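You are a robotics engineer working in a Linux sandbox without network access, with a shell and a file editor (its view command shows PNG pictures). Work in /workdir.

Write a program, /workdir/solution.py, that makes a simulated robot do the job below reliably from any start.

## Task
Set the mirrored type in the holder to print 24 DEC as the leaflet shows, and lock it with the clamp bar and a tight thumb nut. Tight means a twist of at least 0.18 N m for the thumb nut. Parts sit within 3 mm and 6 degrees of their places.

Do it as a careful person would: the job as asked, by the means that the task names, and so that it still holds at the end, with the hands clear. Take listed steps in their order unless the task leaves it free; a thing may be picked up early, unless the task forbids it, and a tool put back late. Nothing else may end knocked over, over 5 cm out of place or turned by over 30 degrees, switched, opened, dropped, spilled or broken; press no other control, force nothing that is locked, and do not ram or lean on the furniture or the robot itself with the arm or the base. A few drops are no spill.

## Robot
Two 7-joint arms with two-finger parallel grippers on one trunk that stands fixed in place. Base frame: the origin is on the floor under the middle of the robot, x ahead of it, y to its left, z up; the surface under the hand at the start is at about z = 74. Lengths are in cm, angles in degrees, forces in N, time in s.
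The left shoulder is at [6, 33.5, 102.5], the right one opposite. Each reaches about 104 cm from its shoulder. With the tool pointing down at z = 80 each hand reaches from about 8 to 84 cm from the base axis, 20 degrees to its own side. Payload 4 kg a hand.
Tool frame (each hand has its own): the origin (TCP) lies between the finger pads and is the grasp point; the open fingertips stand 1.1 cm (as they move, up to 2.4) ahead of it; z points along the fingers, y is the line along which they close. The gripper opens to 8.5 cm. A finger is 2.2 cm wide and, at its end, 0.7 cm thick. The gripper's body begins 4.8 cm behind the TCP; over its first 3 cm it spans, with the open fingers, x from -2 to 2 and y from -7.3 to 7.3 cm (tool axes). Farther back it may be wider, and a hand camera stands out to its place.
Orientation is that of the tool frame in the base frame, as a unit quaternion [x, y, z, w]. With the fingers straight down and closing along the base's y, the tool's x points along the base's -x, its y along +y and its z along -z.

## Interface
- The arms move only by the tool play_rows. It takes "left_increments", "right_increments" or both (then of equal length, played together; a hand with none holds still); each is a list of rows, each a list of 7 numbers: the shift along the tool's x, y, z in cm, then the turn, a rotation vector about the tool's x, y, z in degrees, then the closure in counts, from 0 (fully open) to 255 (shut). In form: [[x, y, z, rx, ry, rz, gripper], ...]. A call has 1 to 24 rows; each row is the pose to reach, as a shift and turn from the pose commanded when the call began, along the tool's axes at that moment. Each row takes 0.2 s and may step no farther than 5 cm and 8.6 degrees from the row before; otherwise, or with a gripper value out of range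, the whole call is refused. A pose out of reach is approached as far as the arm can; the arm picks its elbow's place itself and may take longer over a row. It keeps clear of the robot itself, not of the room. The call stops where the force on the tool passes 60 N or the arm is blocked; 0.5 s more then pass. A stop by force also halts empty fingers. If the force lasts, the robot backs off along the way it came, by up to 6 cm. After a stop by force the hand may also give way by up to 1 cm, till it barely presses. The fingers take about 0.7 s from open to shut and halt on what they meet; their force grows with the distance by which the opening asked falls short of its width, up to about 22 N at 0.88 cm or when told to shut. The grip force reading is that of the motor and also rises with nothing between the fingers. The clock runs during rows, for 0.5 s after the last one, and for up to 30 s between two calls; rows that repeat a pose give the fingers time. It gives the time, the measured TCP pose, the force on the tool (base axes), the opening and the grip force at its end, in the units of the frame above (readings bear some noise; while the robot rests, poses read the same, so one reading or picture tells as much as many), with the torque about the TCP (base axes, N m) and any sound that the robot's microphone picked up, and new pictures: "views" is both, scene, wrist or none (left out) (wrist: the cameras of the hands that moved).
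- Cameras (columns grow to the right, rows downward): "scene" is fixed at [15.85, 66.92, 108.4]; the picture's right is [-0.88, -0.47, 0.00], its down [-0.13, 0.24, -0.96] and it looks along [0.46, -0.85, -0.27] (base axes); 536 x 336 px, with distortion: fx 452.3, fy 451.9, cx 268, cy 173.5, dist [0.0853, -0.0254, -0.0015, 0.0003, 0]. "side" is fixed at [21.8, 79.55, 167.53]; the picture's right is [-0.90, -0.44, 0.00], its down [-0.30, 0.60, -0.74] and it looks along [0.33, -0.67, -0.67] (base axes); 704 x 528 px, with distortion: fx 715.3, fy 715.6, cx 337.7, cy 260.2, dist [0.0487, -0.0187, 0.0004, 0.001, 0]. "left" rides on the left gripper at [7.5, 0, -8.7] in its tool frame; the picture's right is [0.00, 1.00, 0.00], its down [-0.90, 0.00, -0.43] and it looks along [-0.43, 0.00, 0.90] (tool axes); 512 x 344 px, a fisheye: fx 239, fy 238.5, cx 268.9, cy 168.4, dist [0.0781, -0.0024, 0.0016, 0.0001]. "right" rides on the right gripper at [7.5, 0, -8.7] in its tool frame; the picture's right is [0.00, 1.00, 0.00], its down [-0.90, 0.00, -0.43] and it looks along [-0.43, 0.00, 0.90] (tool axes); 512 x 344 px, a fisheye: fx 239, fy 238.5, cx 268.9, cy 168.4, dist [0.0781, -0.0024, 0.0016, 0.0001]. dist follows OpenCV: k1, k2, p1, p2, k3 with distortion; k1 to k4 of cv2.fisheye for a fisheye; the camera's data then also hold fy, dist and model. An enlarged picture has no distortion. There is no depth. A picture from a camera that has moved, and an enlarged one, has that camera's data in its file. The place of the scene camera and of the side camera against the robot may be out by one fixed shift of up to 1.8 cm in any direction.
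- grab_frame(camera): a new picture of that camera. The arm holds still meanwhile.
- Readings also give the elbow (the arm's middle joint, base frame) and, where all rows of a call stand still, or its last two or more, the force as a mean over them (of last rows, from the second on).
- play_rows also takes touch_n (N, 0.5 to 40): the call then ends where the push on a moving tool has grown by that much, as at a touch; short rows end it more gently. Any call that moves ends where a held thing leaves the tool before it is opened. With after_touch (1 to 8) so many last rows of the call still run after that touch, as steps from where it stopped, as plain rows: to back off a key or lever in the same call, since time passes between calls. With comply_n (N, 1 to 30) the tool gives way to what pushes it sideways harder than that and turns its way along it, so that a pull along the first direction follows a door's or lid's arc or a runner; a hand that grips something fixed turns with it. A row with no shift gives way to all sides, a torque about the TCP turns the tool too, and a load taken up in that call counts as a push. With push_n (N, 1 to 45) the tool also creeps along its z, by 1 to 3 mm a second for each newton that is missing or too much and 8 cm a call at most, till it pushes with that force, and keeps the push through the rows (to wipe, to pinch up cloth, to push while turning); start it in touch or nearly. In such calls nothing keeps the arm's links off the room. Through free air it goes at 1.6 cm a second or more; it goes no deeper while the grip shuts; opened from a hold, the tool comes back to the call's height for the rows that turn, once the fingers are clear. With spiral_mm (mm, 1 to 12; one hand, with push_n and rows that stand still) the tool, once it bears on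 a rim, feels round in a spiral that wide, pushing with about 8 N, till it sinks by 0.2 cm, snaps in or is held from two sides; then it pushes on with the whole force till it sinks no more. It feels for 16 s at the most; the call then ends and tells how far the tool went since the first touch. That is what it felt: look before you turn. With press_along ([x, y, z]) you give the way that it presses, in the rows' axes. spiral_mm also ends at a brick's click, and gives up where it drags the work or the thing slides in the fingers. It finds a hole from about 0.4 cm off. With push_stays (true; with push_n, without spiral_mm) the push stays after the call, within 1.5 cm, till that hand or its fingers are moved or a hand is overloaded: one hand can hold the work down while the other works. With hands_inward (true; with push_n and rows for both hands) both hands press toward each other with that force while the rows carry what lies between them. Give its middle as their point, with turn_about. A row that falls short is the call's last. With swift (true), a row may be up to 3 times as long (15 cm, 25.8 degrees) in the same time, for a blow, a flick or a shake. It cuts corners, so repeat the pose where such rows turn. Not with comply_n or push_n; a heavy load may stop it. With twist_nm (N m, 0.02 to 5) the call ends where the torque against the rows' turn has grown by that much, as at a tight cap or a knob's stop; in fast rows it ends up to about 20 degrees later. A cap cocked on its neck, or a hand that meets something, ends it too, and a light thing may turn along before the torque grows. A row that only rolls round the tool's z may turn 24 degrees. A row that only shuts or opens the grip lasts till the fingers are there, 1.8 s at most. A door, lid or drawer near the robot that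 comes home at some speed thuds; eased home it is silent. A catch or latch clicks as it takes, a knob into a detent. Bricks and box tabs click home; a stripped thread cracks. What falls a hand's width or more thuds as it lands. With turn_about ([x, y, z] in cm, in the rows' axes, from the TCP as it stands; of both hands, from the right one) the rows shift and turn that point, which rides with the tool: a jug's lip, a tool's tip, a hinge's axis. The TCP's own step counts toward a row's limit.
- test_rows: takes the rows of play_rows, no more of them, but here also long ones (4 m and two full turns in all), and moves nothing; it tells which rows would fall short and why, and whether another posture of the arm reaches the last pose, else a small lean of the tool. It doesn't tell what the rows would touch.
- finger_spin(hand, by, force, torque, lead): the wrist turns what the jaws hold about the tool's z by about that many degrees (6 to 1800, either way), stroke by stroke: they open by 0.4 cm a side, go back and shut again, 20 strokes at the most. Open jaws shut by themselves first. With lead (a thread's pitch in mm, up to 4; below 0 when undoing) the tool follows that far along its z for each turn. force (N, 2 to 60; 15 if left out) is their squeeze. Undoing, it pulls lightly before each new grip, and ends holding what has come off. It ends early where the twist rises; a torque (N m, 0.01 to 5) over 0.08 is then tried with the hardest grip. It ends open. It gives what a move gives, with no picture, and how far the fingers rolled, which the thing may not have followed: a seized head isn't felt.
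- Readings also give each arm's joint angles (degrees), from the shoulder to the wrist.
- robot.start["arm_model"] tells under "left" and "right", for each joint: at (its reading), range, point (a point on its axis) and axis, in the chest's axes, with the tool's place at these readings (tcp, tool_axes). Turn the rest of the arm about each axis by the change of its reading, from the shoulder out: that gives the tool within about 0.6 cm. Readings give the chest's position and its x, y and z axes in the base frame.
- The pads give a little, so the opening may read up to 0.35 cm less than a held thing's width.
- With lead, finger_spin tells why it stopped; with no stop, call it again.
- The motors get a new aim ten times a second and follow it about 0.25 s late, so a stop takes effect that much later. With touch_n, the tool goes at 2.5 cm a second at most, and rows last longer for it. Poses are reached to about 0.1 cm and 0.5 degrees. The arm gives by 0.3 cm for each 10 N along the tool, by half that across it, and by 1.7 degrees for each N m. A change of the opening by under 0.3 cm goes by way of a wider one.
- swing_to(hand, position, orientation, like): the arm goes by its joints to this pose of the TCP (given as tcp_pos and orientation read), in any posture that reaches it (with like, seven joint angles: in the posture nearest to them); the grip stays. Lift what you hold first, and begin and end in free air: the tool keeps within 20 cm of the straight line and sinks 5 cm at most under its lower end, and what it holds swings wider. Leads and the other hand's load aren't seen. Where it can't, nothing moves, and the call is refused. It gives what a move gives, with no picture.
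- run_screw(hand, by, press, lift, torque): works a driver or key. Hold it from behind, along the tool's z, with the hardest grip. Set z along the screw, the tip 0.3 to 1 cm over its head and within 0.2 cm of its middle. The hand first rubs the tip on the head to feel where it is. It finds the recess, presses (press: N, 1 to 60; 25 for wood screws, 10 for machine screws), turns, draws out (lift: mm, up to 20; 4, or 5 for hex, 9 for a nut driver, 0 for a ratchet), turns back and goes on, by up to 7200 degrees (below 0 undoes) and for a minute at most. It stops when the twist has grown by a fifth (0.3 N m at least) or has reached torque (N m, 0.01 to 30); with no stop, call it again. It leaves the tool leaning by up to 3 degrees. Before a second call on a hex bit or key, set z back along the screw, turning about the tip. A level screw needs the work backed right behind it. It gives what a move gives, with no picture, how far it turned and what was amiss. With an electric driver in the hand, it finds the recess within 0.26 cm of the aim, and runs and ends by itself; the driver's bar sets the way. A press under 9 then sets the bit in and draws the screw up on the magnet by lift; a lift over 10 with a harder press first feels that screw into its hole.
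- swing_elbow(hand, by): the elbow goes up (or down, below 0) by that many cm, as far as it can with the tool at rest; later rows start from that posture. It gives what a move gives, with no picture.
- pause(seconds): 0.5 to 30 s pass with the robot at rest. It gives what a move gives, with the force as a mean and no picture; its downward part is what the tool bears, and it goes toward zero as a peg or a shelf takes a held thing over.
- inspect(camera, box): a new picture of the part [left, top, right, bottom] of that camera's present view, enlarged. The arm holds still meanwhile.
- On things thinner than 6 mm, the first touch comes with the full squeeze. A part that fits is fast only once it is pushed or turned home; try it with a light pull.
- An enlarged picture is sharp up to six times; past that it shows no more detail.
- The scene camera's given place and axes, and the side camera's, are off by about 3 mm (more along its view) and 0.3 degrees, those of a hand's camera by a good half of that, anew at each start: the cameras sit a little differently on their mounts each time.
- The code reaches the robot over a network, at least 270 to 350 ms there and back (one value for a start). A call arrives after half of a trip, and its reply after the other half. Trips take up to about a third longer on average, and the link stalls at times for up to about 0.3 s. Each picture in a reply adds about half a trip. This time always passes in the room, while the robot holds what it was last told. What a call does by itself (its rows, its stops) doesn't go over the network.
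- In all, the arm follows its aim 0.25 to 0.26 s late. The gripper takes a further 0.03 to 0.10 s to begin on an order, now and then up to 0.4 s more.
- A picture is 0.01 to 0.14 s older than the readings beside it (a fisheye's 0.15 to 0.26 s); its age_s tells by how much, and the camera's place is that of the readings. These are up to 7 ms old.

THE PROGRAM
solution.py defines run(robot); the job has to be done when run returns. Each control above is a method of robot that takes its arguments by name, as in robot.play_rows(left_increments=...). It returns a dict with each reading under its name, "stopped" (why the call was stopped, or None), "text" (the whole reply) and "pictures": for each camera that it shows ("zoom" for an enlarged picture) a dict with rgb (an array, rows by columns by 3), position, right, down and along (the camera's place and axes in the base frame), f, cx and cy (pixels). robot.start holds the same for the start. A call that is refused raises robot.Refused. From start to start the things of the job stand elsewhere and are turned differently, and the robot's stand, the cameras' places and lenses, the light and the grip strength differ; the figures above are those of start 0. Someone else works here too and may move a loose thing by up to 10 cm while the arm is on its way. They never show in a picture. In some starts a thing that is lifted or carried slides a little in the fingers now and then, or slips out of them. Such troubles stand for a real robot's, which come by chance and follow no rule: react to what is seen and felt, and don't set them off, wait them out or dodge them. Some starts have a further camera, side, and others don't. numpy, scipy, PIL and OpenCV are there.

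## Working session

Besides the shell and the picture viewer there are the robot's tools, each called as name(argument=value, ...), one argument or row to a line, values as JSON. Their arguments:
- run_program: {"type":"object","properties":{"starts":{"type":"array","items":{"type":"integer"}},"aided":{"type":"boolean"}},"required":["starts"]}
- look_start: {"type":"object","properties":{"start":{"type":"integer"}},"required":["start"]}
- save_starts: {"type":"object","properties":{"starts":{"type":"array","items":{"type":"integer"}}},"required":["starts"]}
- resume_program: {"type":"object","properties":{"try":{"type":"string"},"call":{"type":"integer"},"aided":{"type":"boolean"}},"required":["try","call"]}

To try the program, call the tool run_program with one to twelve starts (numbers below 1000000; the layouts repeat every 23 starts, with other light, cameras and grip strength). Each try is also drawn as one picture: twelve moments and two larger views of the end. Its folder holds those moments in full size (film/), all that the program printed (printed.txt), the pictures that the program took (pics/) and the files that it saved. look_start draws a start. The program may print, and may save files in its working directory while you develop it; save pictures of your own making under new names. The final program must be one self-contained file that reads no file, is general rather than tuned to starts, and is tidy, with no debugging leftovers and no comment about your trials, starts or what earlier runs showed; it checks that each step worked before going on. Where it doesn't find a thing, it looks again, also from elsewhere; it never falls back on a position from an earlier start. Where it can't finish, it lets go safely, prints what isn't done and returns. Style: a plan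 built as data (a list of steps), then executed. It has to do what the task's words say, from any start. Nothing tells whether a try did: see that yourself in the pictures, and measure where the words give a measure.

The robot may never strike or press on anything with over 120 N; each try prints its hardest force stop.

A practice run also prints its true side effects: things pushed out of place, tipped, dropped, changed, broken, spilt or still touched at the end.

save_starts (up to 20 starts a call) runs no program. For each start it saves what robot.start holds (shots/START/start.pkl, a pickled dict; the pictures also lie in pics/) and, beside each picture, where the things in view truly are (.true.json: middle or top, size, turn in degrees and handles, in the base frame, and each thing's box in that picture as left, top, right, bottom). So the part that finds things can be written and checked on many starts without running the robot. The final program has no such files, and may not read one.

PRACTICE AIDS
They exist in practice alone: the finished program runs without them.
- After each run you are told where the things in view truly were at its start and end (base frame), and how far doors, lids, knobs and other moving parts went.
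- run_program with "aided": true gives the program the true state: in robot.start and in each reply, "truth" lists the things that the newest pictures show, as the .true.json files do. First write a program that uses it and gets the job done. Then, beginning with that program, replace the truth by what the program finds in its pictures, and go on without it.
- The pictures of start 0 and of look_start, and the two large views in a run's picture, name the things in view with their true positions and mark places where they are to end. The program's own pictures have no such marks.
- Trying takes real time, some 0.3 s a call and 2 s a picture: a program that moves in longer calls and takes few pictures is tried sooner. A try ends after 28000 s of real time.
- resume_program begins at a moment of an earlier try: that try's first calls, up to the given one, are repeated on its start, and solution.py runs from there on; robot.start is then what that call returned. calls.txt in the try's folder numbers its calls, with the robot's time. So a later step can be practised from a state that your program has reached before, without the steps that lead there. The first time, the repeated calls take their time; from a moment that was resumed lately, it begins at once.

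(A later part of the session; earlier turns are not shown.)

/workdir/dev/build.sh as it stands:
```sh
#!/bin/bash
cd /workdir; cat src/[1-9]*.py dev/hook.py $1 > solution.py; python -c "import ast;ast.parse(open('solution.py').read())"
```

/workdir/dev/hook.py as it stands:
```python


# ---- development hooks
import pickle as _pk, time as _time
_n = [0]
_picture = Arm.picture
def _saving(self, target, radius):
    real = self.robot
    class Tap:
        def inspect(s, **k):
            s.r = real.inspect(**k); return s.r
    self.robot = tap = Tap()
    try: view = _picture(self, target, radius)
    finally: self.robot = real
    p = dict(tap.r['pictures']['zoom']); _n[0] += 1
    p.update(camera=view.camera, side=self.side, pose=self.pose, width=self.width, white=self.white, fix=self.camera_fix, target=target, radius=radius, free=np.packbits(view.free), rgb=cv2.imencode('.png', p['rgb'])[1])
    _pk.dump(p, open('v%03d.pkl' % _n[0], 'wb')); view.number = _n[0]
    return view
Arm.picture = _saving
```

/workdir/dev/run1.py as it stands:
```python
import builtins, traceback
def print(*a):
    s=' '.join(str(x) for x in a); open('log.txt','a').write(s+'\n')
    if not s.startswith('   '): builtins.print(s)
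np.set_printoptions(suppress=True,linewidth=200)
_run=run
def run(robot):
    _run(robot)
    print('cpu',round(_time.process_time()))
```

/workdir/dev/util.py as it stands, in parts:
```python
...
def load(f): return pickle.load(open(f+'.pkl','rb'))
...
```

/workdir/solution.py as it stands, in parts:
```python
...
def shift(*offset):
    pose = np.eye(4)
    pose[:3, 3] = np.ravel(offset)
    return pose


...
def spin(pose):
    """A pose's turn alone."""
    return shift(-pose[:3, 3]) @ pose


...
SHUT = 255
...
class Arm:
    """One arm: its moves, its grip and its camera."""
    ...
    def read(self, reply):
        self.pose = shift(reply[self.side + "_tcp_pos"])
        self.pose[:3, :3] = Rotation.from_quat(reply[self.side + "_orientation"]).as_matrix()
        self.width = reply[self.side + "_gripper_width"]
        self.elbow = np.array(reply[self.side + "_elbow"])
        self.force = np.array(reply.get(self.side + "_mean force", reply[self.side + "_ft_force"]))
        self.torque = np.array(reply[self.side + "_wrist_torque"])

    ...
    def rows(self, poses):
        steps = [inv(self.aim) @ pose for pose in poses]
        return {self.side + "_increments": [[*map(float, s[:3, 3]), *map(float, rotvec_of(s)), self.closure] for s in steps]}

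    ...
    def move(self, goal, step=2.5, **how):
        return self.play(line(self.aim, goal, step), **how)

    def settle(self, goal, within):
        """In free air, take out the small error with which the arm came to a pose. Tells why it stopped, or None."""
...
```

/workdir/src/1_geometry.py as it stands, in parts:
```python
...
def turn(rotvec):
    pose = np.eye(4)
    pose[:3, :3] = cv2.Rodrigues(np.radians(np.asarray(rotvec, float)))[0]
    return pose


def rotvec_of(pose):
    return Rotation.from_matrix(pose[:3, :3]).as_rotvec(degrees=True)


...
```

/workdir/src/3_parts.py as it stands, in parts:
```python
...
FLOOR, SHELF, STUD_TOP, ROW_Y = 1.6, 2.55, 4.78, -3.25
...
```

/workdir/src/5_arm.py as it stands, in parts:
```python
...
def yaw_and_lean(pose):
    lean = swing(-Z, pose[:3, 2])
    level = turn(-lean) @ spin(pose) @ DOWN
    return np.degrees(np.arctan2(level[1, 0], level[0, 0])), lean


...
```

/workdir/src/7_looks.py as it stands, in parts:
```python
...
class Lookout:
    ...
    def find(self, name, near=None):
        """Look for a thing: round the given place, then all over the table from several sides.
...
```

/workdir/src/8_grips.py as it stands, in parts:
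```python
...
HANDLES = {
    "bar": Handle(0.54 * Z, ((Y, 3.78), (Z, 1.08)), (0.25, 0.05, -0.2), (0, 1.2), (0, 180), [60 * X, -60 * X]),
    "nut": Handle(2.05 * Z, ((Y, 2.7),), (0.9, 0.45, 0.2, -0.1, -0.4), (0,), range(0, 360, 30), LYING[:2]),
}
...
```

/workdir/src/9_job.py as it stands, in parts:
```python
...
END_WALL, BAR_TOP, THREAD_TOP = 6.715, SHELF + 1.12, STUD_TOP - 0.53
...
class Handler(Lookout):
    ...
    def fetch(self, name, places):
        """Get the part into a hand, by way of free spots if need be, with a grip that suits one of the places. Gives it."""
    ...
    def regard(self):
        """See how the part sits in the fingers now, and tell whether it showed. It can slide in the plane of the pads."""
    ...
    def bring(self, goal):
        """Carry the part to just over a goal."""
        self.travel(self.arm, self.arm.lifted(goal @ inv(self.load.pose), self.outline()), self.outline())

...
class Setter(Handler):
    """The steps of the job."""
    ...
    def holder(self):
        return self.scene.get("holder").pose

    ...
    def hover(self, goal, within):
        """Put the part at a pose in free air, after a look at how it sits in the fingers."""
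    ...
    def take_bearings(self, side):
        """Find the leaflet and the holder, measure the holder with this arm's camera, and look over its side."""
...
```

```bash
cd /workdir; for s in 29 31; do echo ==== $s; grep -v -e glyph runs/020_start$s/log.txt | sed -n '/pick nut/,$p' | cut -c1-200; done
```

```text
==== 29
   pick nut left final tool [0.   0.   3.53] lean 0 cost 0 open 4.7 yaw -103 [ 53.  46. 112.]
   settle [-0.06 -0.01  0.01] [ 0.3 -0.   0. ]
   shut 2.68 arm error [0.01 0.01 0.  ] [-0.06 -0.03 -0.08]
   firm/loose 0.7 0.7
   in hand 106 [-0.02 -0.   -0.01] [ 0.  0. -0.] q 0.7 0.95 w 2.68
   feed [-0.    0.    5.15] left [-0.01 -0.02 -0.03] F [ 0.1 -0.2 -0.3] None
   settle [-0.03 -0.01  0.03] [-0.  -0.2 -0. ]
   feed [ 0.   -0.    3.95] left [-0.03 -0.03  1.  ] F [0.1 0.  0.3] stopped in row 5 (left hand): 
   feed [ 0.   -0.    3.95] left [ 0.02 -0.    0.96] F [-0.2 -0.1  0.7] stopped in row 5 (left hand): 
   feed [-0.    0.    5.15] left [-0.02 -0.03 -0.01] F [-0.2 -0.5  0.1] None
   firm/loose 0.54 0.54
   in hand 107 [-0.01  0.   -0.01] [ 0.  0. -0.] q 0.54 0.95 w 2.68
   feed [-0.    0.    5.15] left [-0.   -0.02 -0.03] F [0.4 0.2 0.1] None
   settle [-0.02 -0.01  0.03] [-0.  -0.2 -0. ]
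   feed [ 0.   -0.    3.95] left [0.02 0.01 0.97] F [-0.9 -0.4  0.2] stopped in row 6 (left hand): 
   feed [ 0.   -0.    3.95] left [0.04 0.02 0.94] F [0.8 0.  0.8] stopped in row 6 (left hand): 
   feed [-0.    0.    5.15] left [-0.07  0.06 -0.  ] F [ 0.1  0.8 -0.3] None
   firm/loose 0.57 0.57
   in hand 108 [-0.  0.  0.] [ 0.  0. -0.] q 0.57 0.95 w 2.68
   feed [-0.    0.    5.15] left [-0.02  0.04 -0.03] F [ 0.5  0.4 -0.4] None
   settle [-0.01  0.05  0.03] [-0.  -0.2 -0. ]
   feed [ 0.   -0.    3.95] left [-0.04  0.04  1.01] F [-0.   0.3  0.8] stopped in row 6 (left hand): 
   feed [ 0.   -0.    3.95] left [-0.04  0.04  1.01] F [0.8 0.6 1. ] stopped in row 5 (left hand): 
   feed [-0.    0.    5.15] left [-0.02  0.06  0.02] F [-0.8  0.5 -0.1] None
Could not tighten the thumb nut: nut did not go into its place.
   firm/loose 0.7 0.71
   in hand 109 [ 0.   -0.    0.01] [ 0.  0. -0.] q 0.7 0.95 w 2.68
   firm/loose 0.72 0.74
   in hand 110 [-0.   -0.    0.01] [-0.  0. -0.] q 0.72 0.95 w 2.68
   feed [  2.53 -14.73   0.6 ] left [0.06 0.04 0.02] F [-0.3 -0.1  0.2] None
   feed [  2.53 -14.73  -0.6 ] left [0.03 0.02 0.55] F [-0.3  0.6  0.3] stopped in row 7 (left hand): 
   feed [  2.53 -14.73  -0.6 ] left [0.03 0.02 0.55] F [-0.1  0.4  0.6] stopped in row 3 (left hand): 
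   seen 112 nut [47.  -0.  75.4] 0.81 1.0
   measure nut 113 [47.04 -0.05 75.3 ] moved [ 0.05 -0.   -0.06] [ 2.  2. -0.] q 0.81 1.0
   pick nut left final tool [0.   0.   3.53] lean 0 cost 0 open 4.7 yaw 150 [52. 40. 12.]
   settle [ 0.05 -0.08  0.  ] [ 0.3 -0.2 -0.1]
   shut 2.64 arm error [-0.06 -0.01  0.02] [ 0.   -0.04  0.18]
   firm/loose 0.71 0.72
   in hand 116 [-0.03  0.   -0.02] [0. 0. 0.] q 0.71 0.93 w 2.64
   feed [-0.    0.    5.15] left [-0.07  0.02 -0.1 ] F [-0.3  0.5  0.9] None
   settle [ 0.06 -0.04  0.1 ] [-0.1  0.  -0. ]
   feed [ 0.   -0.    3.95] left [-0.05 -0.02  0.31] F [-0.9  0.2 -1.2] stopped in row 8 (left hand): 
   feed [ 0.   -0.    3.95] left [-0.06 -0.02  0.31] F [ 0.1 -0.7  0.8] stopped in row 3 (left hand): 
   measure nut 117 [61.61  2.54 79.58] moved [-0.06  0.04 -0.04] [-1.  5.  0.] q 0.79 1.0
   settle [-0.07  0.03 -0.  ] [ 0.1 -0.3  0.3]
   spin 900.0 6 None [ 0.02 -0.06  8.14]
   spin 720.0 5 None [ 0.04 -0.05  8.03]
   spin 553.0 6 the twist at the wrist rose to the torque asked for [ 0.04 -0.08  8.11]
   spin 1.0 2 the twist at the wrist rose to the torque asked for [ 0.03 -0.08  8.13]
   seat nut 120 [-0.05 -0.06 -0.01] [ 0. -0.  0.] miss 0.06 q 0.66 1.0
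Done: the type is set and locked.
cpu 97
==== 31
   pick nut right final tool [0.   0.   3.53] lean 0 cost 0 open 4.7 yaw -77 [70. 72. 84.]
   settle [-0.01 -0.06  0.01] [-0.  -0.2 -0.1]
   shut 2.73 arm error [ 0.03  0.03 -0.03] [-0.33  0.02  0.18]
   firm/loose 0.64 0.69
   in hand 101 [ 0.01 -0.    0.01] [-0. -0.  0.] q 0.64 0.93 w 2.73
   feed [ 0.   -0.    5.15] left [0.03 0.02 0.04] F [-1.4 -0.3 -0.3] None
   settle [-0.01 -0.03 -0.04] [-0.1  0.2 -0.2]
   feed [0.   0.   3.95] left [0.04 0.02 1.03] F [-1.2 -0.1  0.3] stopped in row 6 (right hand):
   feed [0.   0.   3.95] left [0.03 0.01 1.03] F [ 1.1 -0.4  0.7] stopped in row 5 (right hand):
   feed [ 0.   -0.    5.15] left [ 0.05  0.03 -0.09] F [-0.1  0.5  0.4] None
   firm/loose 0.64 0.66
   in hand 102 [ 0.01 -0.    0.01] [-0. -0. -0.] q 0.64 0.94 w 2.73
   feed [ 0.   -0.    5.15] left [0.05 0.01 0.01] F [ 0.5 -0.5 -0.3] None
   settle [-0.03 -0.03 -0.01] [-0.   0.2 -0.2]
   feed [0.   0.   3.95] left [-0.01  0.02  1.01] F [1.1 0.2 0.5] stopped in row 7 (right hand):
   feed [0.   0.   3.95] left [-0.01  0.02  1.01] F [1.  0.  0.6] stopped in row 5 (right hand):
   feed [ 0.   -0.    5.15] left [0.01 0.01 0.03] F [ 0.1 -0.5 -0.2] None
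   firm/loose 0.62 0.64
   in hand 103 [0.03 0.   0.02] [ 0. -0.  0.] q 0.62 0.94 w 2.73
   feed [ 0.   -0.    5.15] left [ 0.03  0.01 -0.01] F [-0.2 -0.6  0.4] None
   settle [-0.01 -0.02  0.01] [-0.   0.2 -0.2]
   feed [0.   0.   3.95] left [0.04 0.02 1.01] F [ 0.8 -0.3 -0.2] stopped in row 6 (right hand):
   feed [0.   0.   3.95] left [-0.05 -0.01  1.  ] F [ 0.4 -0.8  1. ] stopped in row 5 (right hand):
   feed [0.   0.   3.95] left [-0.05  0.    1.  ] F [0.2 0.1 0.8] stopped in row 5 (right hand):
   feed [ 0.   -0.    5.15] left [-0.04  0.01  0.  ] F [-0.2  0.6 -0.1] None
Could not tighten the thumb nut: nut did not go into its place.
   firm/loose 0.69 0.71
   in hand 104 [0.02 0.   0.01] [ 0. -0.  0.] q 0.69 0.94 w 2.73
   firm/loose 0.72 0.72
   in hand 105 [0. 0. 0.] [0. 0. 0.] q 0.72 0.94 w 2.73
   feed [ -2.52 -19.72   0.6 ] left [-0.01  0.02 -0.12] F [-0.2  1.  -0.4] None
   feed [ -2.52 -19.72  -0.6 ] left [ 0.01 -0.03  0.56] F [-0.7  0.1 -0. ] stopped in row 6 (right hand):
   feed [ -2.52 -19.72  -0.6 ] left [ 0.01 -0.03  0.56] F [0.7 0.2 0.1] stopped in row 3 (right hand):
   seen 107 nut [47.1 -0.  75.4] 0.84 1.0
   measure nut 108 [47.08  0.03 75.33] moved [-0.02  0.06 -0.04] [-1. -2.  0.] q 0.81 1.0
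   pick nut right final tool [0.   0.   3.53] lean 0 cost 0 open 4.7 yaw -150 [54. 46. -6.]
   settle [-0.03  0.05 -0.  ] [-0.2  0.3  0.1]
   shut 2.65 arm error [-0.01  0.04  0.01] [ 0.03 -0.11  0.6 ]
   firm/loose 0.67 0.7
   in hand 111 [-0.01  0.   -0.  ] [0. 0. 0.] q 0.67 0.89 w 2.65
   feed [ 0.   -0.    5.15] left [ 0.06 -0.03  0.03] F [ 0.8 -0.2 -0.6] None
   settle [ 0.06  0.02 -0.03] [-0.2 -0.1 -0.2]
   feed [0.   0.   3.95] left [ 0.07 -0.04  0.3 ] F [-0.1 -0.5  0.8] stopped in row 10 (right hand)
   feed [0.   0.   3.95] left [ 0.07 -0.04  0.3 ] F [-0.9 -0.1 -0.1] stopped in row 3 (right hand):
   measure nut 112 [66.63 -2.57 79.55] moved [-0.01 -0.04 -0.06] [-1. -1.  0.] q 0.78 1.0
   settle [-0.04  0.04 -0.04] [-0.1 -0.  -0.1]
   spin 890.0 6 None [ 0.01 -0.07  7.96]
   spin 900.0 6 None [-0.   -0.07  7.63]
   spin 399.0 5 the twist at the wrist rose to the torque asked for [-0.02 -0.03  7.59]
   spin 2.0 2 the twist at the wrist rose to the torque asked for [-0.02 -0.04  7.59]
   seat nut 115 [ 0.06 -0.01 -0.01] [-0. -0.  0.] miss 0.06 q 0.69 1.0
Done: the type is set and locked.
cpu 95
```

```bash
cd /workdir; ls runs/020_start29 | grep -v '^v[0-9]' ; head -5 runs/020_start29/calls.txt | cut -c1-300; cat runs/020_start29/printed.txt | head -30; grep holder runs/020_start29/log.txt runs/020_start31/log.txt
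```

```text
calls.txt
film
film.png
log.txt
pics
printed.txt
solution.py
1 3.7 s play_rows
2 6.0 s play_rows
3 6.4 s inspect
4 9.9 s play_rows
5 10.3 s inspect
Could not tighten the thumb nut: nut did not go into its place.
Done: the type is set and locked.
cpu 97
runs/020_start29/log.txt:   seen 3 holder [59.9  2.5 76.4] 0.89 1.0
runs/020_start29/log.txt:   holder [61.72  2.5  74.  ] [ -0.    -0.   -90.21] fix [0.05 0.04 0.07] [ 0.01 -0.04  0.11] 0.71
runs/020_start29/log.txt:   holder [61.74  2.49 74.  ] [  0.    -0.   -90.05] fix [ 0.17  0.13 -0.14] [0.11 0.   0.04] 0.78
runs/020_start31/log.txt:   seen 3 holder [64.9 -2.3 76.2] 0.88 1.0
runs/020_start31/log.txt:   holder [66.71 -2.53 74.  ] [  0.    -0.   -90.02] fix [ 0.02  0.04 -0.51] [ 0.05  0.04 -0.1 ] 0.8
runs/020_start31/log.txt:   holder [66.73 -2.53 74.  ] [  0.     0.   -90.07] fix [ 0.01 -0.2   0.24] [ 0.18 -0.04 -0.14] 0.78
```

```bash
cd /workdir; for d in runs/0*_start*; do if [ -f $d/log.txt ]; then echo "$d: $(grep -E 'pick nut|feed \[ *-?0\. +-?0\. +3\.95' $d/log.txt | sed -e 's/.*pick nut \([a-z]*\) \([a-z]*\) tool \(\[[^]]*\]\).*yaw \(.*\)/ | PICK \1 \2 \3 \4/' -e 's/.*left \(\[[^]]*\]\) F.*/\1/' | tr '\n' ' ')"; fi; done | cut -c1-260
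```

```text
runs/011_start6: 
runs/012_start6: 
runs/013_start6: 
runs/014_start6: 
runs/015_start6:  | PICK left final [0.   0.   3.98] 77 [ 53.  46. -62.] 
runs/016_start0: 
runs/016_start11:  | PICK left final [0.   0.   3.98] 78 [ 48.  37. -68.] [ 0.03 -0.04  0.95] [0.07 0.04 0.31] [0.07 0.04 0.32] 
runs/016_start4: 
runs/017_start0:  | PICK right final [-0.53  0.    3.9 ] 66 [  73.   74. -139.] [ 0.06 -0.04  0.85] [0.06 0.04 0.25] [0.06 0.04 0.25] 
runs/017_start3:  | PICK left final [0.   0.   3.98] -87 [ 70.  76. 129.] [0.04 0.03 0.26] [0.04 0.04 0.26] 
runs/017_start4:  | PICK right final [0.   0.   3.98] 121 [ 69.  70. -52.]  | PICK right final [-0.27  0.    3.96] -174 [70. 78.  3.] 
runs/017_start5:  | PICK right final [0.   0.   3.98] -90 [52. 44. 95.] [ 0.06 -0.03  0.32] [ 0.06 -0.03  0.32] 
runs/018_start10: 
runs/018_start4: 
runs/018_start7: 
runs/018_start9: 
runs/019_start10:  | PICK right final [0.   0.   3.53] 89 [  69.   73. -107.] [ 0.02 -0.01  0.91] [0.11 0.03 0.26] [0.1  0.02 0.26] 
runs/019_start7:  | PICK right final [0.   0.   3.53] 58 [  56.   49. -120.] [-0.01  0.02  0.36] [-0.01  0.02  0.36] 
runs/020_start24:  | PICK left final [0.   0.   3.53] 109 [ 71.  76. -49.] [0.   0.03 0.26] [-0.    0.02  0.26] 
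runs/020_start25:  | PICK right final [-0.21  0.    3.51] -94 [69. 67. 76.] [-0.12 -0.02  0.26] [-0.12 -0.02  0.26] 
runs/020_start27:  | PICK right final [0.   0.   3.53] 121 [ 69.  71. -53.] [ 0.03 -0.    0.35] [ 0.03 -0.    0.35] 
runs/020_start29:  | PICK left final [0.   0.   3.53] -103 [ 53.  46. 112.] [-0.03 -0.03  1.  ] [ 0.02 -0.    0.96] [0.02 0.01 0.97] [0.04 0.02 0.94] [-0.04  0.04  1.01] [-0.04  0.04  1.01]  | PICK left final [0.   0.   3.53] 150 [52. 40. 12.] [-0.05 -0.02  0.
runs/020_start30:  | PICK right final [0.   0.   3.53] -33 [ 56.  47. 147.] [-0.02 -0.    0.94] [-0.07  0.04  0.29] [-0.07  0.04  0.29] 
runs/020_start31:  | PICK right final [0.   0.   3.53] -77 [70. 72. 84.] [0.04 0.02 1.03] [0.03 0.01 1.03] [-0.01  0.02  1.01] [-0.01  0.02  1.01] [0.04 0.02 1.01] [-0.05 -0.01  1.  ] [-0.05  0.    1.  ]  | PICK right final [0.   0.   3.53] -150 [54. 46. -6.] 
runs/020_start32:  | PICK left final [0.   0.   3.53] -87 [ 68.  70. 124.] [-0.05  0.01  0.98] [0.06 0.01 0.32] [0.06 0.01 0.31] 
runs/020_start34:  | PICK left final [0.   0.   3.53] 78 [ 48.  37. -71.] [-0.05  0.    0.3 ] [-0.05  0.    0.3 ] 
```

```bash
cd /workdir; grep -n inspect runs/020_start29/calls.txt | sed -n '104,110p'; awk 'NR>=395' runs/020_start29/calls.txt | head -0; grep -n inspect runs/020_start31/calls.txt | sed -n '100,104p'
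```

```text
310:310 622.5 s inspect
312:312 625.1 s inspect
319:319 643.2 s inspect
324:324 651.6 s inspect
329:329 659.5 s inspect
336:336 670.4 s inspect
338:338 673.6 s inspect
287:287 558.8 s inspect
294:294 575.7 s inspect
299:299 584.8 s inspect
304:304 592.4 s inspect
312:312 605.1 s inspect
```

```bash
cd /workdir; echo ==== 30; grep -v -e glyph -e settle runs/020_start30/log.txt | cut -c1-170 | sed -n '1,140p'
```

```text
==== 30
   seen 2 leaflet [86.8  0.2 87.6] [ 50. -47. -77.] 0.89 0.93
   seen 3 holder [59.9  2.5 76.4] 0.87 1.0
   holder [61.76  2.45 74.  ] [ -0.    -0.   -90.22] fix [ 0.04 -0.01  0.03] [ 0.15 -0.01  0.06] 0.75
   seen 9 mat [56.1 25.5 74.3] 0.63 0.21
   seen 10 D [74.6 12.1 75.5] 0.83 1.0
   seen 11 E [65.5  9.2 75.5] 0.97 1.0
   seen 12 4 [48.2 -2.  75.5] 0.83 1.0
   seen 13 2 [74.8 -7.2 75.5] 0.84 1.0
   seen 14 bar [61.8 15.2 74.6] 0.85 1.0
   seen 15 unread block [ 55.2 -16.8  75.7] 0.53 1.0
   seen 16 spacer [ 64.8 -17.1  75.2] 0.64 1.0
   seen 17 mat [58.  27.5 74.2] 0.89 1.0
   seen 18 N [55.4 33.5 76.1] 0.83 1.0
   seen 19 unread block [55.3 21.5 76. ] 0.77 0.92
   seen 21 A [55.3 21.5 76.1] 0.83 1.0
   seen 22 C [47.  15.9 75.5] 0.85 1.0
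   seen 24 spacer [56.9 11.8 75.3] 0.47 1.0
   holder [61.76  2.48 74.  ] [  0.     0.   -89.85] fix [-0.03  0.2   0.  ] [-0.2   0.01 -0.01] 0.68
   seen 31 mat [ 58.1 -22.5  74.2] 0.79 0.47
   seen 32 5 [ 55.2 -16.6  75.5] 0.75 1.0
   seen 33 spacer [ 64.9 -16.8  75.1] 0.73 0.84
   seen 34 spacer [62.  -7.  75.5] 0.41 1.0
   seen 35 spacer [58.6 -7.  75.5] 0.45 1.0
   seen 36 mat [ 58.  -22.6  74.2] 0.73 0.94
   seen 37 nut [ 61.3 -32.8  75.5] 0.64 1.0
   seen 38 6 [ 61.9 -25.5  76.1] 0.86 1.0
   seen 41 spacer [57.  -7.1 75.7] 0.48 1.0
   measure 2 42 [74.85 -7.11 75.45] moved [ 0.01  0.05 -0.05] [-0. -0. -0.] q 0.83 1.0
   pick 2 right final tool [-0.07  0.    3.71] lean 8 cost 2 open 4.4 yaw 86 [  72.   78. -110.]
   shut 2.39 arm error [ 0.05 -0.03  0.02] [-0.29 -0.23  0.72]
   firm/loose 0.85 0.92
   in hand 45 [-0.01  0.   -0.02] [ 0.   0.2 -0. ] q 0.85 0.88 w 2.39
   feed [ 5.26 -3.25  5.  ] left [-0.02 -0.05 -0.04] F [ 1.2  0.7 -1.2] None
   firm/loose 0.83 0.9
   in hand 46 [-0.    0.   -0.01] [ 0.   0.1 -0. ] q 0.83 0.88 w 2.39
   feed [ 5.26 -3.25  2.9 ] left [-0.05 -0.09  0.11] F [ 0.7 -0.1 -0. ] None
   feed [ 5.26 -3.25  1.3 ] left [-0.01  0.03  0.27] F [ 0.1 -0.8  0.6] stopped in row 14 (right hand)
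   feed [ 5.26 -3.25  1.3 ] left [-0.01  0.03  0.26] F [-1.2 -1.5  4.5] None
   feed [ 5.82 -3.21  1.6 ] left [-0.16 -0.01 -0.05] F [-2.1 -1.8  1.7] None
   seat 2 47 [-0.06  0.05 -0.02] [0.1 0.3 0.1] miss 0.06 q 0.83 1.0
   measure 4 49 [48.15 -2.   75.52] moved [-0.01 -0.03  0.03] [1. 0. 0.] q 0.91 1.0
   pick 4 right final tool [-0.25  0.    3.69] lean 0 cost 2 open 4.4 yaw -31 [ 53.  45. 112.]
   shut 2.37 arm error [ 0.06 -0.08 -0.1 ] [-0.29  0.15  0.26]
   firm/loose 0.85 0.86
   in hand 52 [0.02 0.   0.01] [-0.   0.1  0. ] q 0.85 0.91 w 2.37
   feed [ 3.06 -3.25  5.  ] left [-0.1   0.02 -0.18] F [-0.1 -0.8  0.1] None
   firm/loose 0.85 0.86
   in hand 53 [ 0.  0. -0.] [-0.   0.1  0. ] q 0.85 0.91 w 2.37
   feed [ 3.06 -3.25  2.9 ] left [ 0.16 -0.05  0.08] F [-0.2 -0.3 -0.5] None
   feed [ 3.06 -3.25  1.3 ] left [-0.08  0.05  0.31] F [ 0.5 -0.4  0.2] stopped in row 14 (right hand)
   feed [ 3.06 -3.25  1.3 ] left [-0.05  0.03  0.3 ] F [-2.9 -0.2  3.9] None
   feed [ 3.62 -3.23  1.64] left [-0.27 -0.03 -0.05] F [-0.   1.  -0.1] stopped in row 7 (right hand):
   feed [ 3.62 -3.23  1.64] left [-0.27 -0.01 -0.05] F [-1.6 -0.7  3.4] stopped in row 3 (right hand):
   seat 4 54 [-0.04  0.05  0.  ] [0.4 0.1 0.2] miss 0.05 q 0.95 0.54
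   measure spacer 56 [ 64.76 -16.53  75.76] moved [-0.12  0.28  0.66] [1. 3. 1.] q 0.6 1.0
   pick spacer right stage tool [1.65 0.   3.55] lean 58 cost 14 open 4.4 yaw 99 [ 62.  65. -65.]
   shut 2.43 arm error [0.11 0.03 0.09] [ 0.01 -0.09  1.27]
   firm/loose 0.25 0.62
   in hand 59 [-0.12  0.   -0.12] [ 0.  -0.7 -0. ] q 0.62 0.89 w 2.43
   feed [  2.29 -14.52   0.6 ] left [-0.03 -0.09  0.1 ] F [-0.6 -0.9  0.4] None
   feed [  2.29 -14.52  -0.6 ] left [-0.02 -0.07  0.63] F [ 1.2 -0.4  0.8] stopped in row 6 (right hand):
   feed [  2.29 -14.52  -0.6 ] left [ 0.03 -0.07  0.63] F [ 0.2 -0.6  1.9] stopped in row 3 (right hand):
   measure spacer 60 [47.15  0.4  75.05] moved [ 0.11  0.34 -0.18] [ -2.  -3. -88.] q 0.58 1.0
   measure spacer 63 [47.14 -0.15 74.93] moved [-0.01 -0.55 -0.12] [ 3.  6. 89.] q 0.62 1.0
   measure spacer 66 [47.52 -0.18 74.94] moved [ 0.38 -0.03  0.  ] [-0.  4. 90.] q 0.6 1.0
   measure spacer 69 [47.13 -0.18 74.91] moved [-0.39 -0.   -0.03] [  1.  -4. -90.] q 0.63 1.0
   measure spacer 72 [47.5  -0.21 74.93] moved [ 0.36 -0.03  0.02] [-0.  4. 90.] q 0.55 1.0
   measure spacer 75 [47.15 -0.16 74.99] moved [-0.34  0.05  0.07] [  0.  -4. -90.] q 0.63 1.0
Could not set the spacer in the holder: spacer could not be measured.
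   seen 79 spacer [47.1 -0.1 75.1] 0.89 1.0
   seat 2 80 [-0.    0.07 -0.03] [0.4 0.1 0.1] miss 0.07 q 0.89 0.55
   seat 4 80 [-0.03  0.04 -0.01] [0.2 0.3 0.2] miss 0.04 q 0.85 1.0
   measure spacer 82 [47.15 -0.07 75.01] moved [ 0.02 -0.01 -0.08] [-0.  1.  0.] q 0.77 1.0
   pick spacer right stage tool [-1.97  0.    3.52] lean 58 cost 18 open 4.4 yaw -50 [56. 61. 48.]
   shut 2.39 arm error [-0.12  0.14  0.1 ] [-0.14 -0.31  1.53]
   firm/loose 0.73 0.75
   in hand 85 [-0.03  0.   -0.03] [-0. -0.  0.] q 0.73 0.89 w 2.39
   feed [  2.66 -14.99   0.6 ] left [-0.    0.03  0.1 ] F [-0.6  0.1 -0.3] None
   feed [  2.66 -14.99  -0.6 ] left [-0.08 -0.02  0.54] F [-0.5 -1.   0.3] stopped in row 8 (right hand):
   feed [  2.66 -14.99  -0.6 ] left [-0.1  -0.02  0.54] F [-0.3 -0.1  1.2] stopped in row 3 (right hand):
   measure spacer 86 [46.84  0.13 75.18] moved [-0.09  0.07  0.04] [-0.  2.  0.] q 0.79 1.0
   pick spacer right final tool [-0.25  0.    3.69] lean 0 cost 2 open 4.4 yaw 130 [ 53.  45. -87.]
   shut 2.4 arm error [-0.03  0.01  0.07] [ 0.   -0.22  0.03]
   firm/loose 0.65 0.67
   in hand 89 [-0.01  0.   -0.01] [-0.  0.  0.] q 0.65 0.91 w 2.4
   feed [ 0.86 -3.25  5.  ] left [-0.03 -0.04  0.03] F [ 0.5  0.  -0. ] None
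   firm/loose 0.61 0.63
   in hand 90 [ 0.  0. -0.] [-0.  0.  0.] q 0.61 0.91 w 2.4
   feed [ 0.86 -3.25  2.9 ] left [0.04 0.06 0.07] F [0.3 0.3 0.3] None
   feed [ 0.86 -3.25  1.3 ] left [0.01 0.02 0.33] F [ 0.1 -0.5  1.3] stopped in row 14 (right hand)
   feed [ 0.86 -3.25  1.3 ] left [0.04 0.02 0.33] F [-0.5 -0.   1.4] stopped in row 3 (right hand):
   feed [ 1.42 -3.24  1.67] left [-0.26 -0.02  0.08] F [-1.3  0.5  0.6] stopped in row 6 (right hand):
   feed [ 1.42 -3.24  1.67] left [-0.28  0.01  0.04] F [-1.1  0.5  0.1] stopped in row 3 (right hand):
   feed [ 1.42 -3.24  1.67] left [-0.27  0.    0.04] F [-3.3  0.5 -0.1] None
   seat spacer 91 [-0.05  0.03 -0.03] [ 0.3 -0.   0.1] miss 0.06 q 0.95 0.45
   measure D 93 [74.63 12.2  75.39] moved [ 0.02  0.06 -0.11] [0. 0. 0.] q 0.85 1.0
   pick D left final tool [-0.25  0.    3.69] lean 0 cost 2 open 4.4 yaw 29 [  72.   83. -133.]
   shut 2.42 arm error [-0.23 -0.01  0.03] [-0.15  0.16  0.26]
   firm/loose 0.86 0.87
   in hand 96 [-0.02 -0.   -0.02] [ 0.   0.1 -0. ] q 0.86 0.88 w 2.42
   feed [-1.34 -3.25  5.  ] left [-0.04 -0.13  0.08] F [-0.6  0.6  0. ] None
   firm/loose 0.83 0.84
   in hand 97 [ 0.   -0.   -0.01] [-0.   0.1 -0. ] q 0.83 0.88 w 2.42
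   feed [-1.34 -3.25  2.9 ] left [ 0.06  0.08 -0.07] F [-0.5 -0.1 -0.1] None
   feed [-1.34 -3.25  1.3 ] left [-0.04  0.02  0.21] F [ 0.4 -0.6  4.5] None
   feed [-0.78 -3.23  1.54] left [-0.54  0.03 -0.04] F [ 0.  -0.4  0.7] stopped in row 4 (left hand): 
   seat D 98 [-0.37  0.08 -0.  ] [ 0.1  0.1 -0.1] miss 0.38 q 0.9 1.0
Could not set the D in the holder: D is not in its place.
   seen 101 D [58.9  3.8 77.1] 0.97 1.0
   seat 2 102 [-0.01  0.07  0.  ] [0.3 0.1 0.1] miss 0.07 q 0.88 0.54
   seat 4 102 [-0.    0.06  0.01] [ 0.5 -0.   0. ] miss 0.06 q 0.82 0.63
   seat spacer 102 [-0.02  0.08 -0.04] [0.4 0.  0.1] miss 0.08 q 0.93 0.52
   seat D 102 [-0.34  0.1  -0.04] [0.3 0.  0.1] miss 0.34 q 0.89 1.0
   seat D 104 [-0.35  0.1  -0.03] [0.4 0.1 0.1] miss 0.36 q 0.89 1.0
   measure D 106 [58.89  3.8  77.08] moved [-0.02 -0.01  0.01] [-0.  0.  0.] q 0.9 1.0
   pick D left final tool [-0.25  0.    3.69] lean 0 cost 2 open 4.4 yaw -90 [ 61.  57. 120.]
   shut 2.41 arm error [-0.02  0.1   0.06] [-0.67 -0.13  0.34]
   firm/loose 0.83 0.84
   in hand 109 [ 0.02 -0.    0.  ] [ 0.   0.1 -0. ] q 0.83 0.88 w 2.41
   feed [-1.34 -3.25  5.  ] left [-0.11  0.09 -0.05] F [-0.3  0.3 -0.2] None
   firm/loose 0.8 0.81
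   in hand 110 [ 0.01 -0.   -0.  ] [ 0.   0.1 -0. ] q 0.8 0.87 w 2.41
   feed [-1.34 -3.25  2.9 ] left [ 0.   -0.07 -0.01] F [ 0.5 -0.3 -0.3] None
   feed [-1.34 -3.25  1.3 ] left [ 0.01 -0.    0.27] F [1.3 0.  1.7] None
   feed [-0.78 -3.25  1.61] left [-0.23 -0.03  0.04] F [-1.8 -0.1 -1.1] stopped in row 7 (left hand): 
   feed [-0.78 -3.25  1.61] left [-0.19  0.01 -0.04] F [-3.5 -0.3  1.1] None
   seat D 111 [-0.03  0.08  0.01] [ 0.3  0.1 -0. ] miss 0.08 q 0.9 1.0
   measure E 113 [65.48  9.28 75.42] moved [-0.06  0.05 -0.07] [ 0.  0. -0.] q 0.9 1.0
   pick E left stage tool [0.   0.   3.69] lean 0 cost 0 open 3.5999999999999996 yaw 165 [64. 62.  8.]
   shut 2.4 arm error [ 0.   -0.03 -0.03] [-0.35  0.19  0.08]
   firm/loose 0.87 0.88
   in hand 116 [-0.02 -0.   -0.01] [-0.   0.1  0. ] q 0.87 0.87 w 2.4
   feed [  2.76 -14.83   0.6 ] left [ 0.04 -0.   -0.11] F [ 0.  -0.6 -0.5] None
   feed [  2.76 -14.83  -0.6 ] left [ 0.02 -0.06  0.52] F [-0.2 -0.1  0.3] stopped in row 6 (left hand): 
   feed [  2.76 -14.83  -0.6 ] left [ 0.01 -0.    0.52] F [-0.   0.2 -0.6] stopped in row 3 (left hand): 
   measure E 117 [47.04 -0.05 75.51] moved [ 0.04 -0.04  0.09] [ 0.  0. -0.] q 0.9 1.0
   pick E left final tool [-0.25  0.    3.69] lean 0 cost 2 open 4.4 yaw 165 [53. 45. 25.]
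   shut 2.37 arm error [0.   0.12 0.03] [-0.27 -0.17 -0.09]
   firm/loose 0.82 0.83
   in hand 120 [-0.01 -0.   -0.  ] [-0.  0. -0.] q 0.82 0.91 w 2.37
```

```bash
cd /workdir; echo ==== 24; grep -v -e glyph -e settle runs/020_start24/log.txt | cut -c1-170 | grep -B12 -A22 'Could not'; grep -c . runs/020_start24/calls.txt
```

```text
==== 24
   pick spacer right final tool [-0.25  0.    3.69] lean 0 cost 2 open 4.4 yaw 126 [ 62.  58. -58.]
   shut 2.41 arm error [ 0.06 -0.04 -0.03] [ 0.04  0.   -0.04]
   firm/loose 0.8 0.81
   in hand 61 [-0. -0. -0.] [ 0.  0. -0.] q 0.8 0.87 w 2.41
   feed [ 0.87 -3.25  5.  ] left [-0.07  0.03  0.03] F [ 0.4 -0.4 -0.2] None
   firm/loose 0.83 0.87
   in hand 62 [-0.   -0.   -0.01] [ 0.  0. -0.] q 0.83 0.87 w 2.41
   feed [ 0.87 -3.25  2.9 ] left [-0.01 -0.    0.05] F [0.5 0.3 0.3] None
   feed [ 0.87 -3.25  1.3 ] left [ 0.01 -0.02  0.41] F [ 0.  -0.7  0.4] stopped in row 14 (right hand)
   feed [ 0.87 -3.25  1.3 ] left [-0.01 -0.    0.41] F [0.4 0.  0.2] stopped in row 4 (right hand):
   feed [ 1.41 -3.24  1.75] left [-0.12 -0.01  0.06] F [-2.  -0.  -0.4] None
   seat spacer 63 [-0.09  0.03 -0.02] [ 0.4 -0.3  0.1] miss 0.1 q 0.92 1.0
Could not set the D in the holder: the right arm stopped on its way: the pose is out of reach.
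   seen 68 D [40.8 29.3 75.5] 0.98 1.0
   seat 2 69 [-0.05 -0.02 -0.  ] [-0.1  0.1 -0.1] miss 0.05 q 0.88 0.88
   seat 4 69 [-0.05  0.01  0.02] [ 0.1 -0.  -0. ] miss 0.05 q 0.93 0.55
   seat spacer 69 [-0.14  0.04 -0.02] [ 0.  -0.1  0.1] miss 0.15 q 0.88 1.0
   measure D 71 [40.78 29.27 75.46] moved [-0.05 -0.04 -0.04] [-0.  0. -0.] q 0.93 1.0
   pick D left final tool [-0.25  0.    3.69] lean 0 cost 2 open 4.4 yaw 154 [ 35.  22. -20.]
   shut 2.39 arm error [-0.08 -0.02  0.09] [ 0.   -0.11  0.14]
   firm/loose 0.86 0.87
   in hand 74 [-0.02 -0.   -0.02] [ 0.  0. -0.] q 0.86 0.88 w 2.39
   feed [-1.33 -3.25  5.  ] left [ 0.01 -0.01  0.14] F [ 0.2  0.6 -0.6] None
   firm/loose 0.88 0.88
   in hand 75 [-0. -0. -0.] [ 0.  0. -0.] q 0.88 0.88 w 2.39
   feed [-1.34 -3.25  2.9 ] left [ 0.12 -0.11  0.17] F [-0.9 -0.  -0.7] None
   feed [-1.33 -3.25  1.3 ] left [0.01 0.03 0.29] F [-0.1  0.9 -1.1] stopped in row 14 (left hand):
   feed [-1.33 -3.25  1.3 ] left [0.02 0.04 0.29] F [0.2 0.4 0.8] stopped in row 3 (left hand): 
   feed [-0.79 -3.22  1.63] left [-0.18  0.01 -0.04] F [-1.5 -0.6  0.4] stopped in row 6 (left hand): 
   feed [-0.79 -3.22  1.63] left [-0.16 -0.01 -0.04] F [-3.5  0.4  0.8] None
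   seat D 76 [ 0.03  0.09 -0.04] [0.6 0.1 0.2] miss 0.09 q 0.91 1.0
   measure E 78 [73.63 30.42 75.44] moved [-0.09 -0.02 -0.06] [-0.  0. -0.] q 0.92 1.0
   pick E left final tool [-0.25  0.    3.69] lean 0 cost 2 open 4.4 yaw -157 [67. 68. 26.]
   shut 2.39 arm error [0.02 0.03 0.06] [-0.08 -0.07  0.05]
   firm/loose 0.74 0.86
329
```

```bash
cd /workdir; cat > dev/probe.py <<'EOF'
import builtins
np.set_printoptions(suppress=True,linewidth=200)
def run(robot):
    class R: pass
    arm = Arm.__new__(Arm)
    arm.robot, arm.side, arm.closure = robot, SIDE, SHUT
    arm.read(robot.start); arm.aim = arm.pose
    home = arm.pose
    P=builtins.print
    P("home", home[:3].round(3))
    def probe(dx, dy):
        top = home @ shift(dx, dy, 0)
        arm.move(top, 0.2); arm.settle(top, 0.03)
        p0 = (inv(home) @ arm.pose)[:3, 3]
        out=[]
        for _ in range(2):
            arm.move(top @ shift(0, 0, 0.7), 0.12, touch_n=5)
            out.append((inv(home) @ arm.pose)[:3, 3].round(2))
        P((dx, dy), p0.round(2), *out)
        arm.move(top, 0.3)
    for dx, dy in [(0,0),(0.06,0),(0.12,0),(0.18,0),(0.24,0),(-0.06,0),(-0.12,0),(-0.18,0),(-0.24,0),(0,0.06),(0,0.12),(0,0.18),(0,-0.06),(0,-0.12),(0,-0.18)]:
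        probe(dx, dy)
    for dx, dy in [(0,0),(0.25,0.1),(-0.2,-0.2)]:
        top = home @ shift(dx, dy, 0)
        arm.move(top, 0.2); arm.settle(top, 0.03)
        arm.move(top @ shift(0, 0, 0.7), 0.12, touch_n=5)
        r = robot.play_rows(**arm.rows([arm.aim]*2), push_n=5, spiral_mm=4)
        arm.read(r); arm.aim = shift(arm.pose[:3,3]) @ spin(arm.aim)
        P("spiral", (dx,dy), (inv(home) @ arm.pose)[:3, 3].round(2), r["stopped"], [l for l in r["text"].split("\n") if "left_" not in l and "right_" not in l])
        arm.move(shift(0,0,home[2,3]-arm.aim[2,3]) @ arm.aim, 0.3)
EOF
(cat src/[1-9]*.py dev/hook.py; echo 'SIDE="left"'; cat dev/probe.py; echo; echo 'def print(*a): pass') > solution.py; sed -n '319,325p' runs/020_start29/calls.txt;  sed -n '294,300p' runs/020_start31/calls.txt
```

```text
319 643.2 s inspect
320 646.2 s play_rows
321 648.2 s play_rows
322 650.1 s play_rows
323 651.2 s play_rows
324 651.6 s inspect
325 653.7 s play_rows
294 575.7 s inspect
295 579.5 s play_rows
296 581.6 s play_rows
297 583.5 s play_rows
298 584.5 s play_rows
299 584.8 s inspect
300 586.9 s play_rows
```

resume_program(
  try="020_start29",
  call=320,
)

```text
start 29: the program ran to its end; ended at 831 s after 124 calls; force stops 0; side effects: wd nut is still touched; picture: runs/021_start29/film.png
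truly, at the start (base frame, cm): letter c block middle [63.8, -8.0, 75.5], turned -71.0 degrees; letter d block middle [78.5, 21.9, 75.5], turned -85.0 degrees; letter e block middle [73.5, 1.1, 75.5], turned -75.0 degrees; figure two block middle [52.2, -6.5, 75.5], turned 35.0 degrees; blank spacer middle [73.8, -18.0, 75.2], turned 83.0 degrees; figure four block middle [52.2, -36.8, 75.5], turned -115.0 degrees; clamp bar middle [72.7, 13.7, 74.5], turned -95.0 degrees; thumb nut middle [46.7, 0.8, 75.3], turned 92.0 degrees; letter a block middle [55.3, 21.5, 76.1], turned -88.0 degrees; letter n block middle [55.3, 33.5, 76.1], turned -87.0 degrees; figure five block middle [55.3, -16.5, 76.1], turned -87.0 degrees; figure six block middle [61.9, -25.5, 76.1], turned -85.0 degrees
truly, at the end (base frame, cm): letter c block middle [63.8, -8.0, 75.5], turned -71.0 degrees; letter d block middle [58.8, 2.9, 79.3], turned -90.0 degrees; letter e block middle [73.5, 1.1, 75.5], turned -75.0 degrees; figure two block middle [58.8, -3.1, 77.1], turned -90.0 degrees; blank spacer middle [58.9, 3.0, 76.7], turned -31.0 degrees; figure four block middle [58.5, -0.9, 77.5], turned -90.0 degrees; clamp bar middle [72.7, 13.7, 74.5], turned -95.0 degrees; thumb nut middle [62.9, 1.1, 80.4], turned -15.0 degrees; figure five block middle [55.3, -16.5, 76.1], turned -87.0 degrees; letter a block middle [55.3, 21.5, 76.1], turned -88.0 degrees; leaflet middle [87.1, -5.2, 87.3], turned -91.0 degrees; figure six block middle [61.9, -25.5, 76.1], turned -85.0 degrees; letter n block middle [55.3, 33.5, 76.1], turned -87.0 degrees
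[ 0.13  0.03 -0.01] [0.15 0.01 0.78] [0.17 0.02 0.73]
(0.18, 0) [ 0.18 -0.02 -0.04] [0.27 0.01 0.66] [0.27 0.01 0.66]
(0.24, 0) [ 0.26 -0.    0.05] [ 0.27 -0.01  0.76] [ 0.28 -0.    0.73]
(-0.06, 0) [-0.08  0.01  0.03] [-0.05 -0.01  0.69] [-0.04 -0.02  0.69]
(-0.12, 0) [-0.08  0.04  0.02] [-0.1   0.02  0.67] [-0.09  0.02  0.65]
(-0.18, 0) [-0.22  0.04 -0.03] [-0.16  0.04  0.53] [-0.16  0.05  0.59]
(-0.24, 0) [-0.22  0.02 -0.01] [-0.14 -0.06  0.59] [-0.14 -0.06  0.62]
(0, 0.06) [-0.    0.12  0.08] [-0.05  0.06  0.8 ] [-0.04  0.06  0.77]
(0, 0.12) [-0.    0.04  0.02] [0.06 0.05 0.71] [0.06 0.05 0.69]
(0, 0.18) [-0.    0.22  0.01] [0.03 0.22 0.79] [0.05 0.22 0.75]
(0, -0.06) [ 0.02 -0.08 -0.02] [ 0.05 -0.04  0.69] [ 0.06 -0.05  0.66]
(0, -0.12) [ 0.01 -0.06 -0.11] [-0.03 -0.09  0.63] [-0.04 -0.1   0.62]
(0, -0.18) [ 0.02 -0.2  -0.03] [-0.05 -0.2   0.72] [-0.03 -0.17  0.65]
spiral (0, 0) [0.42 0.61 2.42] stopped in row 2 (left hand): it sank and bears again, or is held from two sides; the commanded pose is now the measured one ['t: 793.0', "left joints allow a turn about the tool's z of: [200.0, -200.0]", 'the left tool went since the first touch: [0.05, -0.7, -1.01]', 'chest position: [0.01, 0.0, 102.47]', 'chest axes: [[1.0, 0.0, 0.0], [0.0, 1.0, 0.0], [0.0, 0.0, 1.0]]', 'stopped in row 2 (left hand): it sank and bears again, or is held from two sides; the commanded pose is now the measured one']
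spiral (0.25, 0.1) [0.46 0.39 2.41] stopped in row 2 (left hand): it sank and bears again, or is held from two sides; the commanded pose is now the measured one ['t: 810.5', "left joints allow a turn about the tool's z of: [200.0, -200.0]", 'the left tool went since the first touch: [0.04, -0.33, -1.02]', 'chest position: [0.01, 0.0, 102.47]', 'chest axes: [[1.0, 0.0, 0.0], [0.0, 1.0, 0.0], [0.0, 0.0, 1.0]]', 'stopped in row 2 (left hand): it sank and bears again, or is held from two sides; the commanded pose is now the measured one']
spiral (-0.2, -0.2) [0.63 0.22 2.42] stopped in row 2 (left hand): it sank and bears again, or is held from two sides; the commanded pose is now the measured one ['t: 828.2', "left joints allow a turn about the tool's z of: [200.0, -200.0]", 'the left tool went since the first touch: [0.4, -0.75, -1.02]', 'chest position: [0.01, 0.0, 102.47]', 'chest axes: [[1.0, 0.0, 0.0], [0.0, 1.0, 0.0], [0.0, 0.0, 1.0]]', 'stopped in row 2 (left hand): it sank and bears again, or is held from two sides; the commanded pose is now the measured one']
```

```bash
cd /workdir; cat > dev/run5.py <<'EOF'
def run(robot):
    s = Setter(robot); P=builtins.print
    for side in ("left","right"): s.take_bearings(side)
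    name="nut"
    for arm in s.arms.values(): arm.headroom = STUD_TOP + 3.0
    s.find(name)
    entries = [s.holder @ shift(0, 0, THREAD_TOP) @ turn(degrees * Z) for degrees in HANDLES[name].symmetries]
    entry = s.fetch(name, entries); s.bring(entry); s.hover(entry @ shift(0,0,0.9), 0.06)
    arm=s.arm
    home = entry @ shift(0,0,0.9) @ inv(s.load.pose)
    P(arm.side, "holder", s.holder[:3,3].round(2), "home", home[:3,3].round(2), round(yaw_and_lean(home)[0]), "held", s.load.pose[:3,3].round(2), "fix", arm.camera_fix[:3,3].round(2))
    def probe(dx, dy):
        top = home @ shift(dx, dy, 0)
        arm.move(top, 0.2); arm.settle(top, 0.04)
        p0 = (inv(home) @ arm.pose)[:3, 3]
        out=[]
        for _ in range(2):
            arm.move(top @ shift(0, 0, 0.7), 0.12, touch_n=5)
            out.append((inv(home) @ arm.pose)[:3, 3].round(2))
        P((dx, dy), "IN " if out[0][2]>0.5 else "in2" if out[1][2]>0.5 else "---", p0[:2].round(2), *out)
        arm.move(top, 0.3)
    for dx, dy in [(0,0),(0.08,0),(0.16,0),(0.24,0),(-0.08,0),(-0.16,0),(-0.24,0),(0,0.08),(0,0.16),(0,0.24),(0,-0.08),(0,-0.16),(0,-0.24)]:
        probe(dx, dy)
    for dx, dy in [(0.25,0.1),(-0.2,-0.2)]:
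        top = home @ shift(dx, dy, 0)
        arm.move(top, 0.2); arm.settle(top, 0.04)
        arm.move(top @ shift(0, 0, 0.7), 0.12, touch_n=5)
        r = robot.play_rows(**arm.rows([arm.aim]*2), push_n=5, spiral_mm=4)
        arm.read(r); arm.aim = shift(arm.pose[:3,3]) @ spin(arm.aim)
        P("spiral", (dx,dy), (inv(home) @ arm.pose)[:3, 3].round(2), r["stopped"][26:60], arm.force)
        arm.move(shift(0,0,home[2,3]-arm.aim[2,3]) @ arm.aim, 0.3)
    s.regard(); P("held", s.load.pose[:3,3].round(2), rotvec_of(s.load.pose).round(1))
EOF
dev/build.sh "dev/run1.py dev/run5.py"
```

```text
(no output)
```

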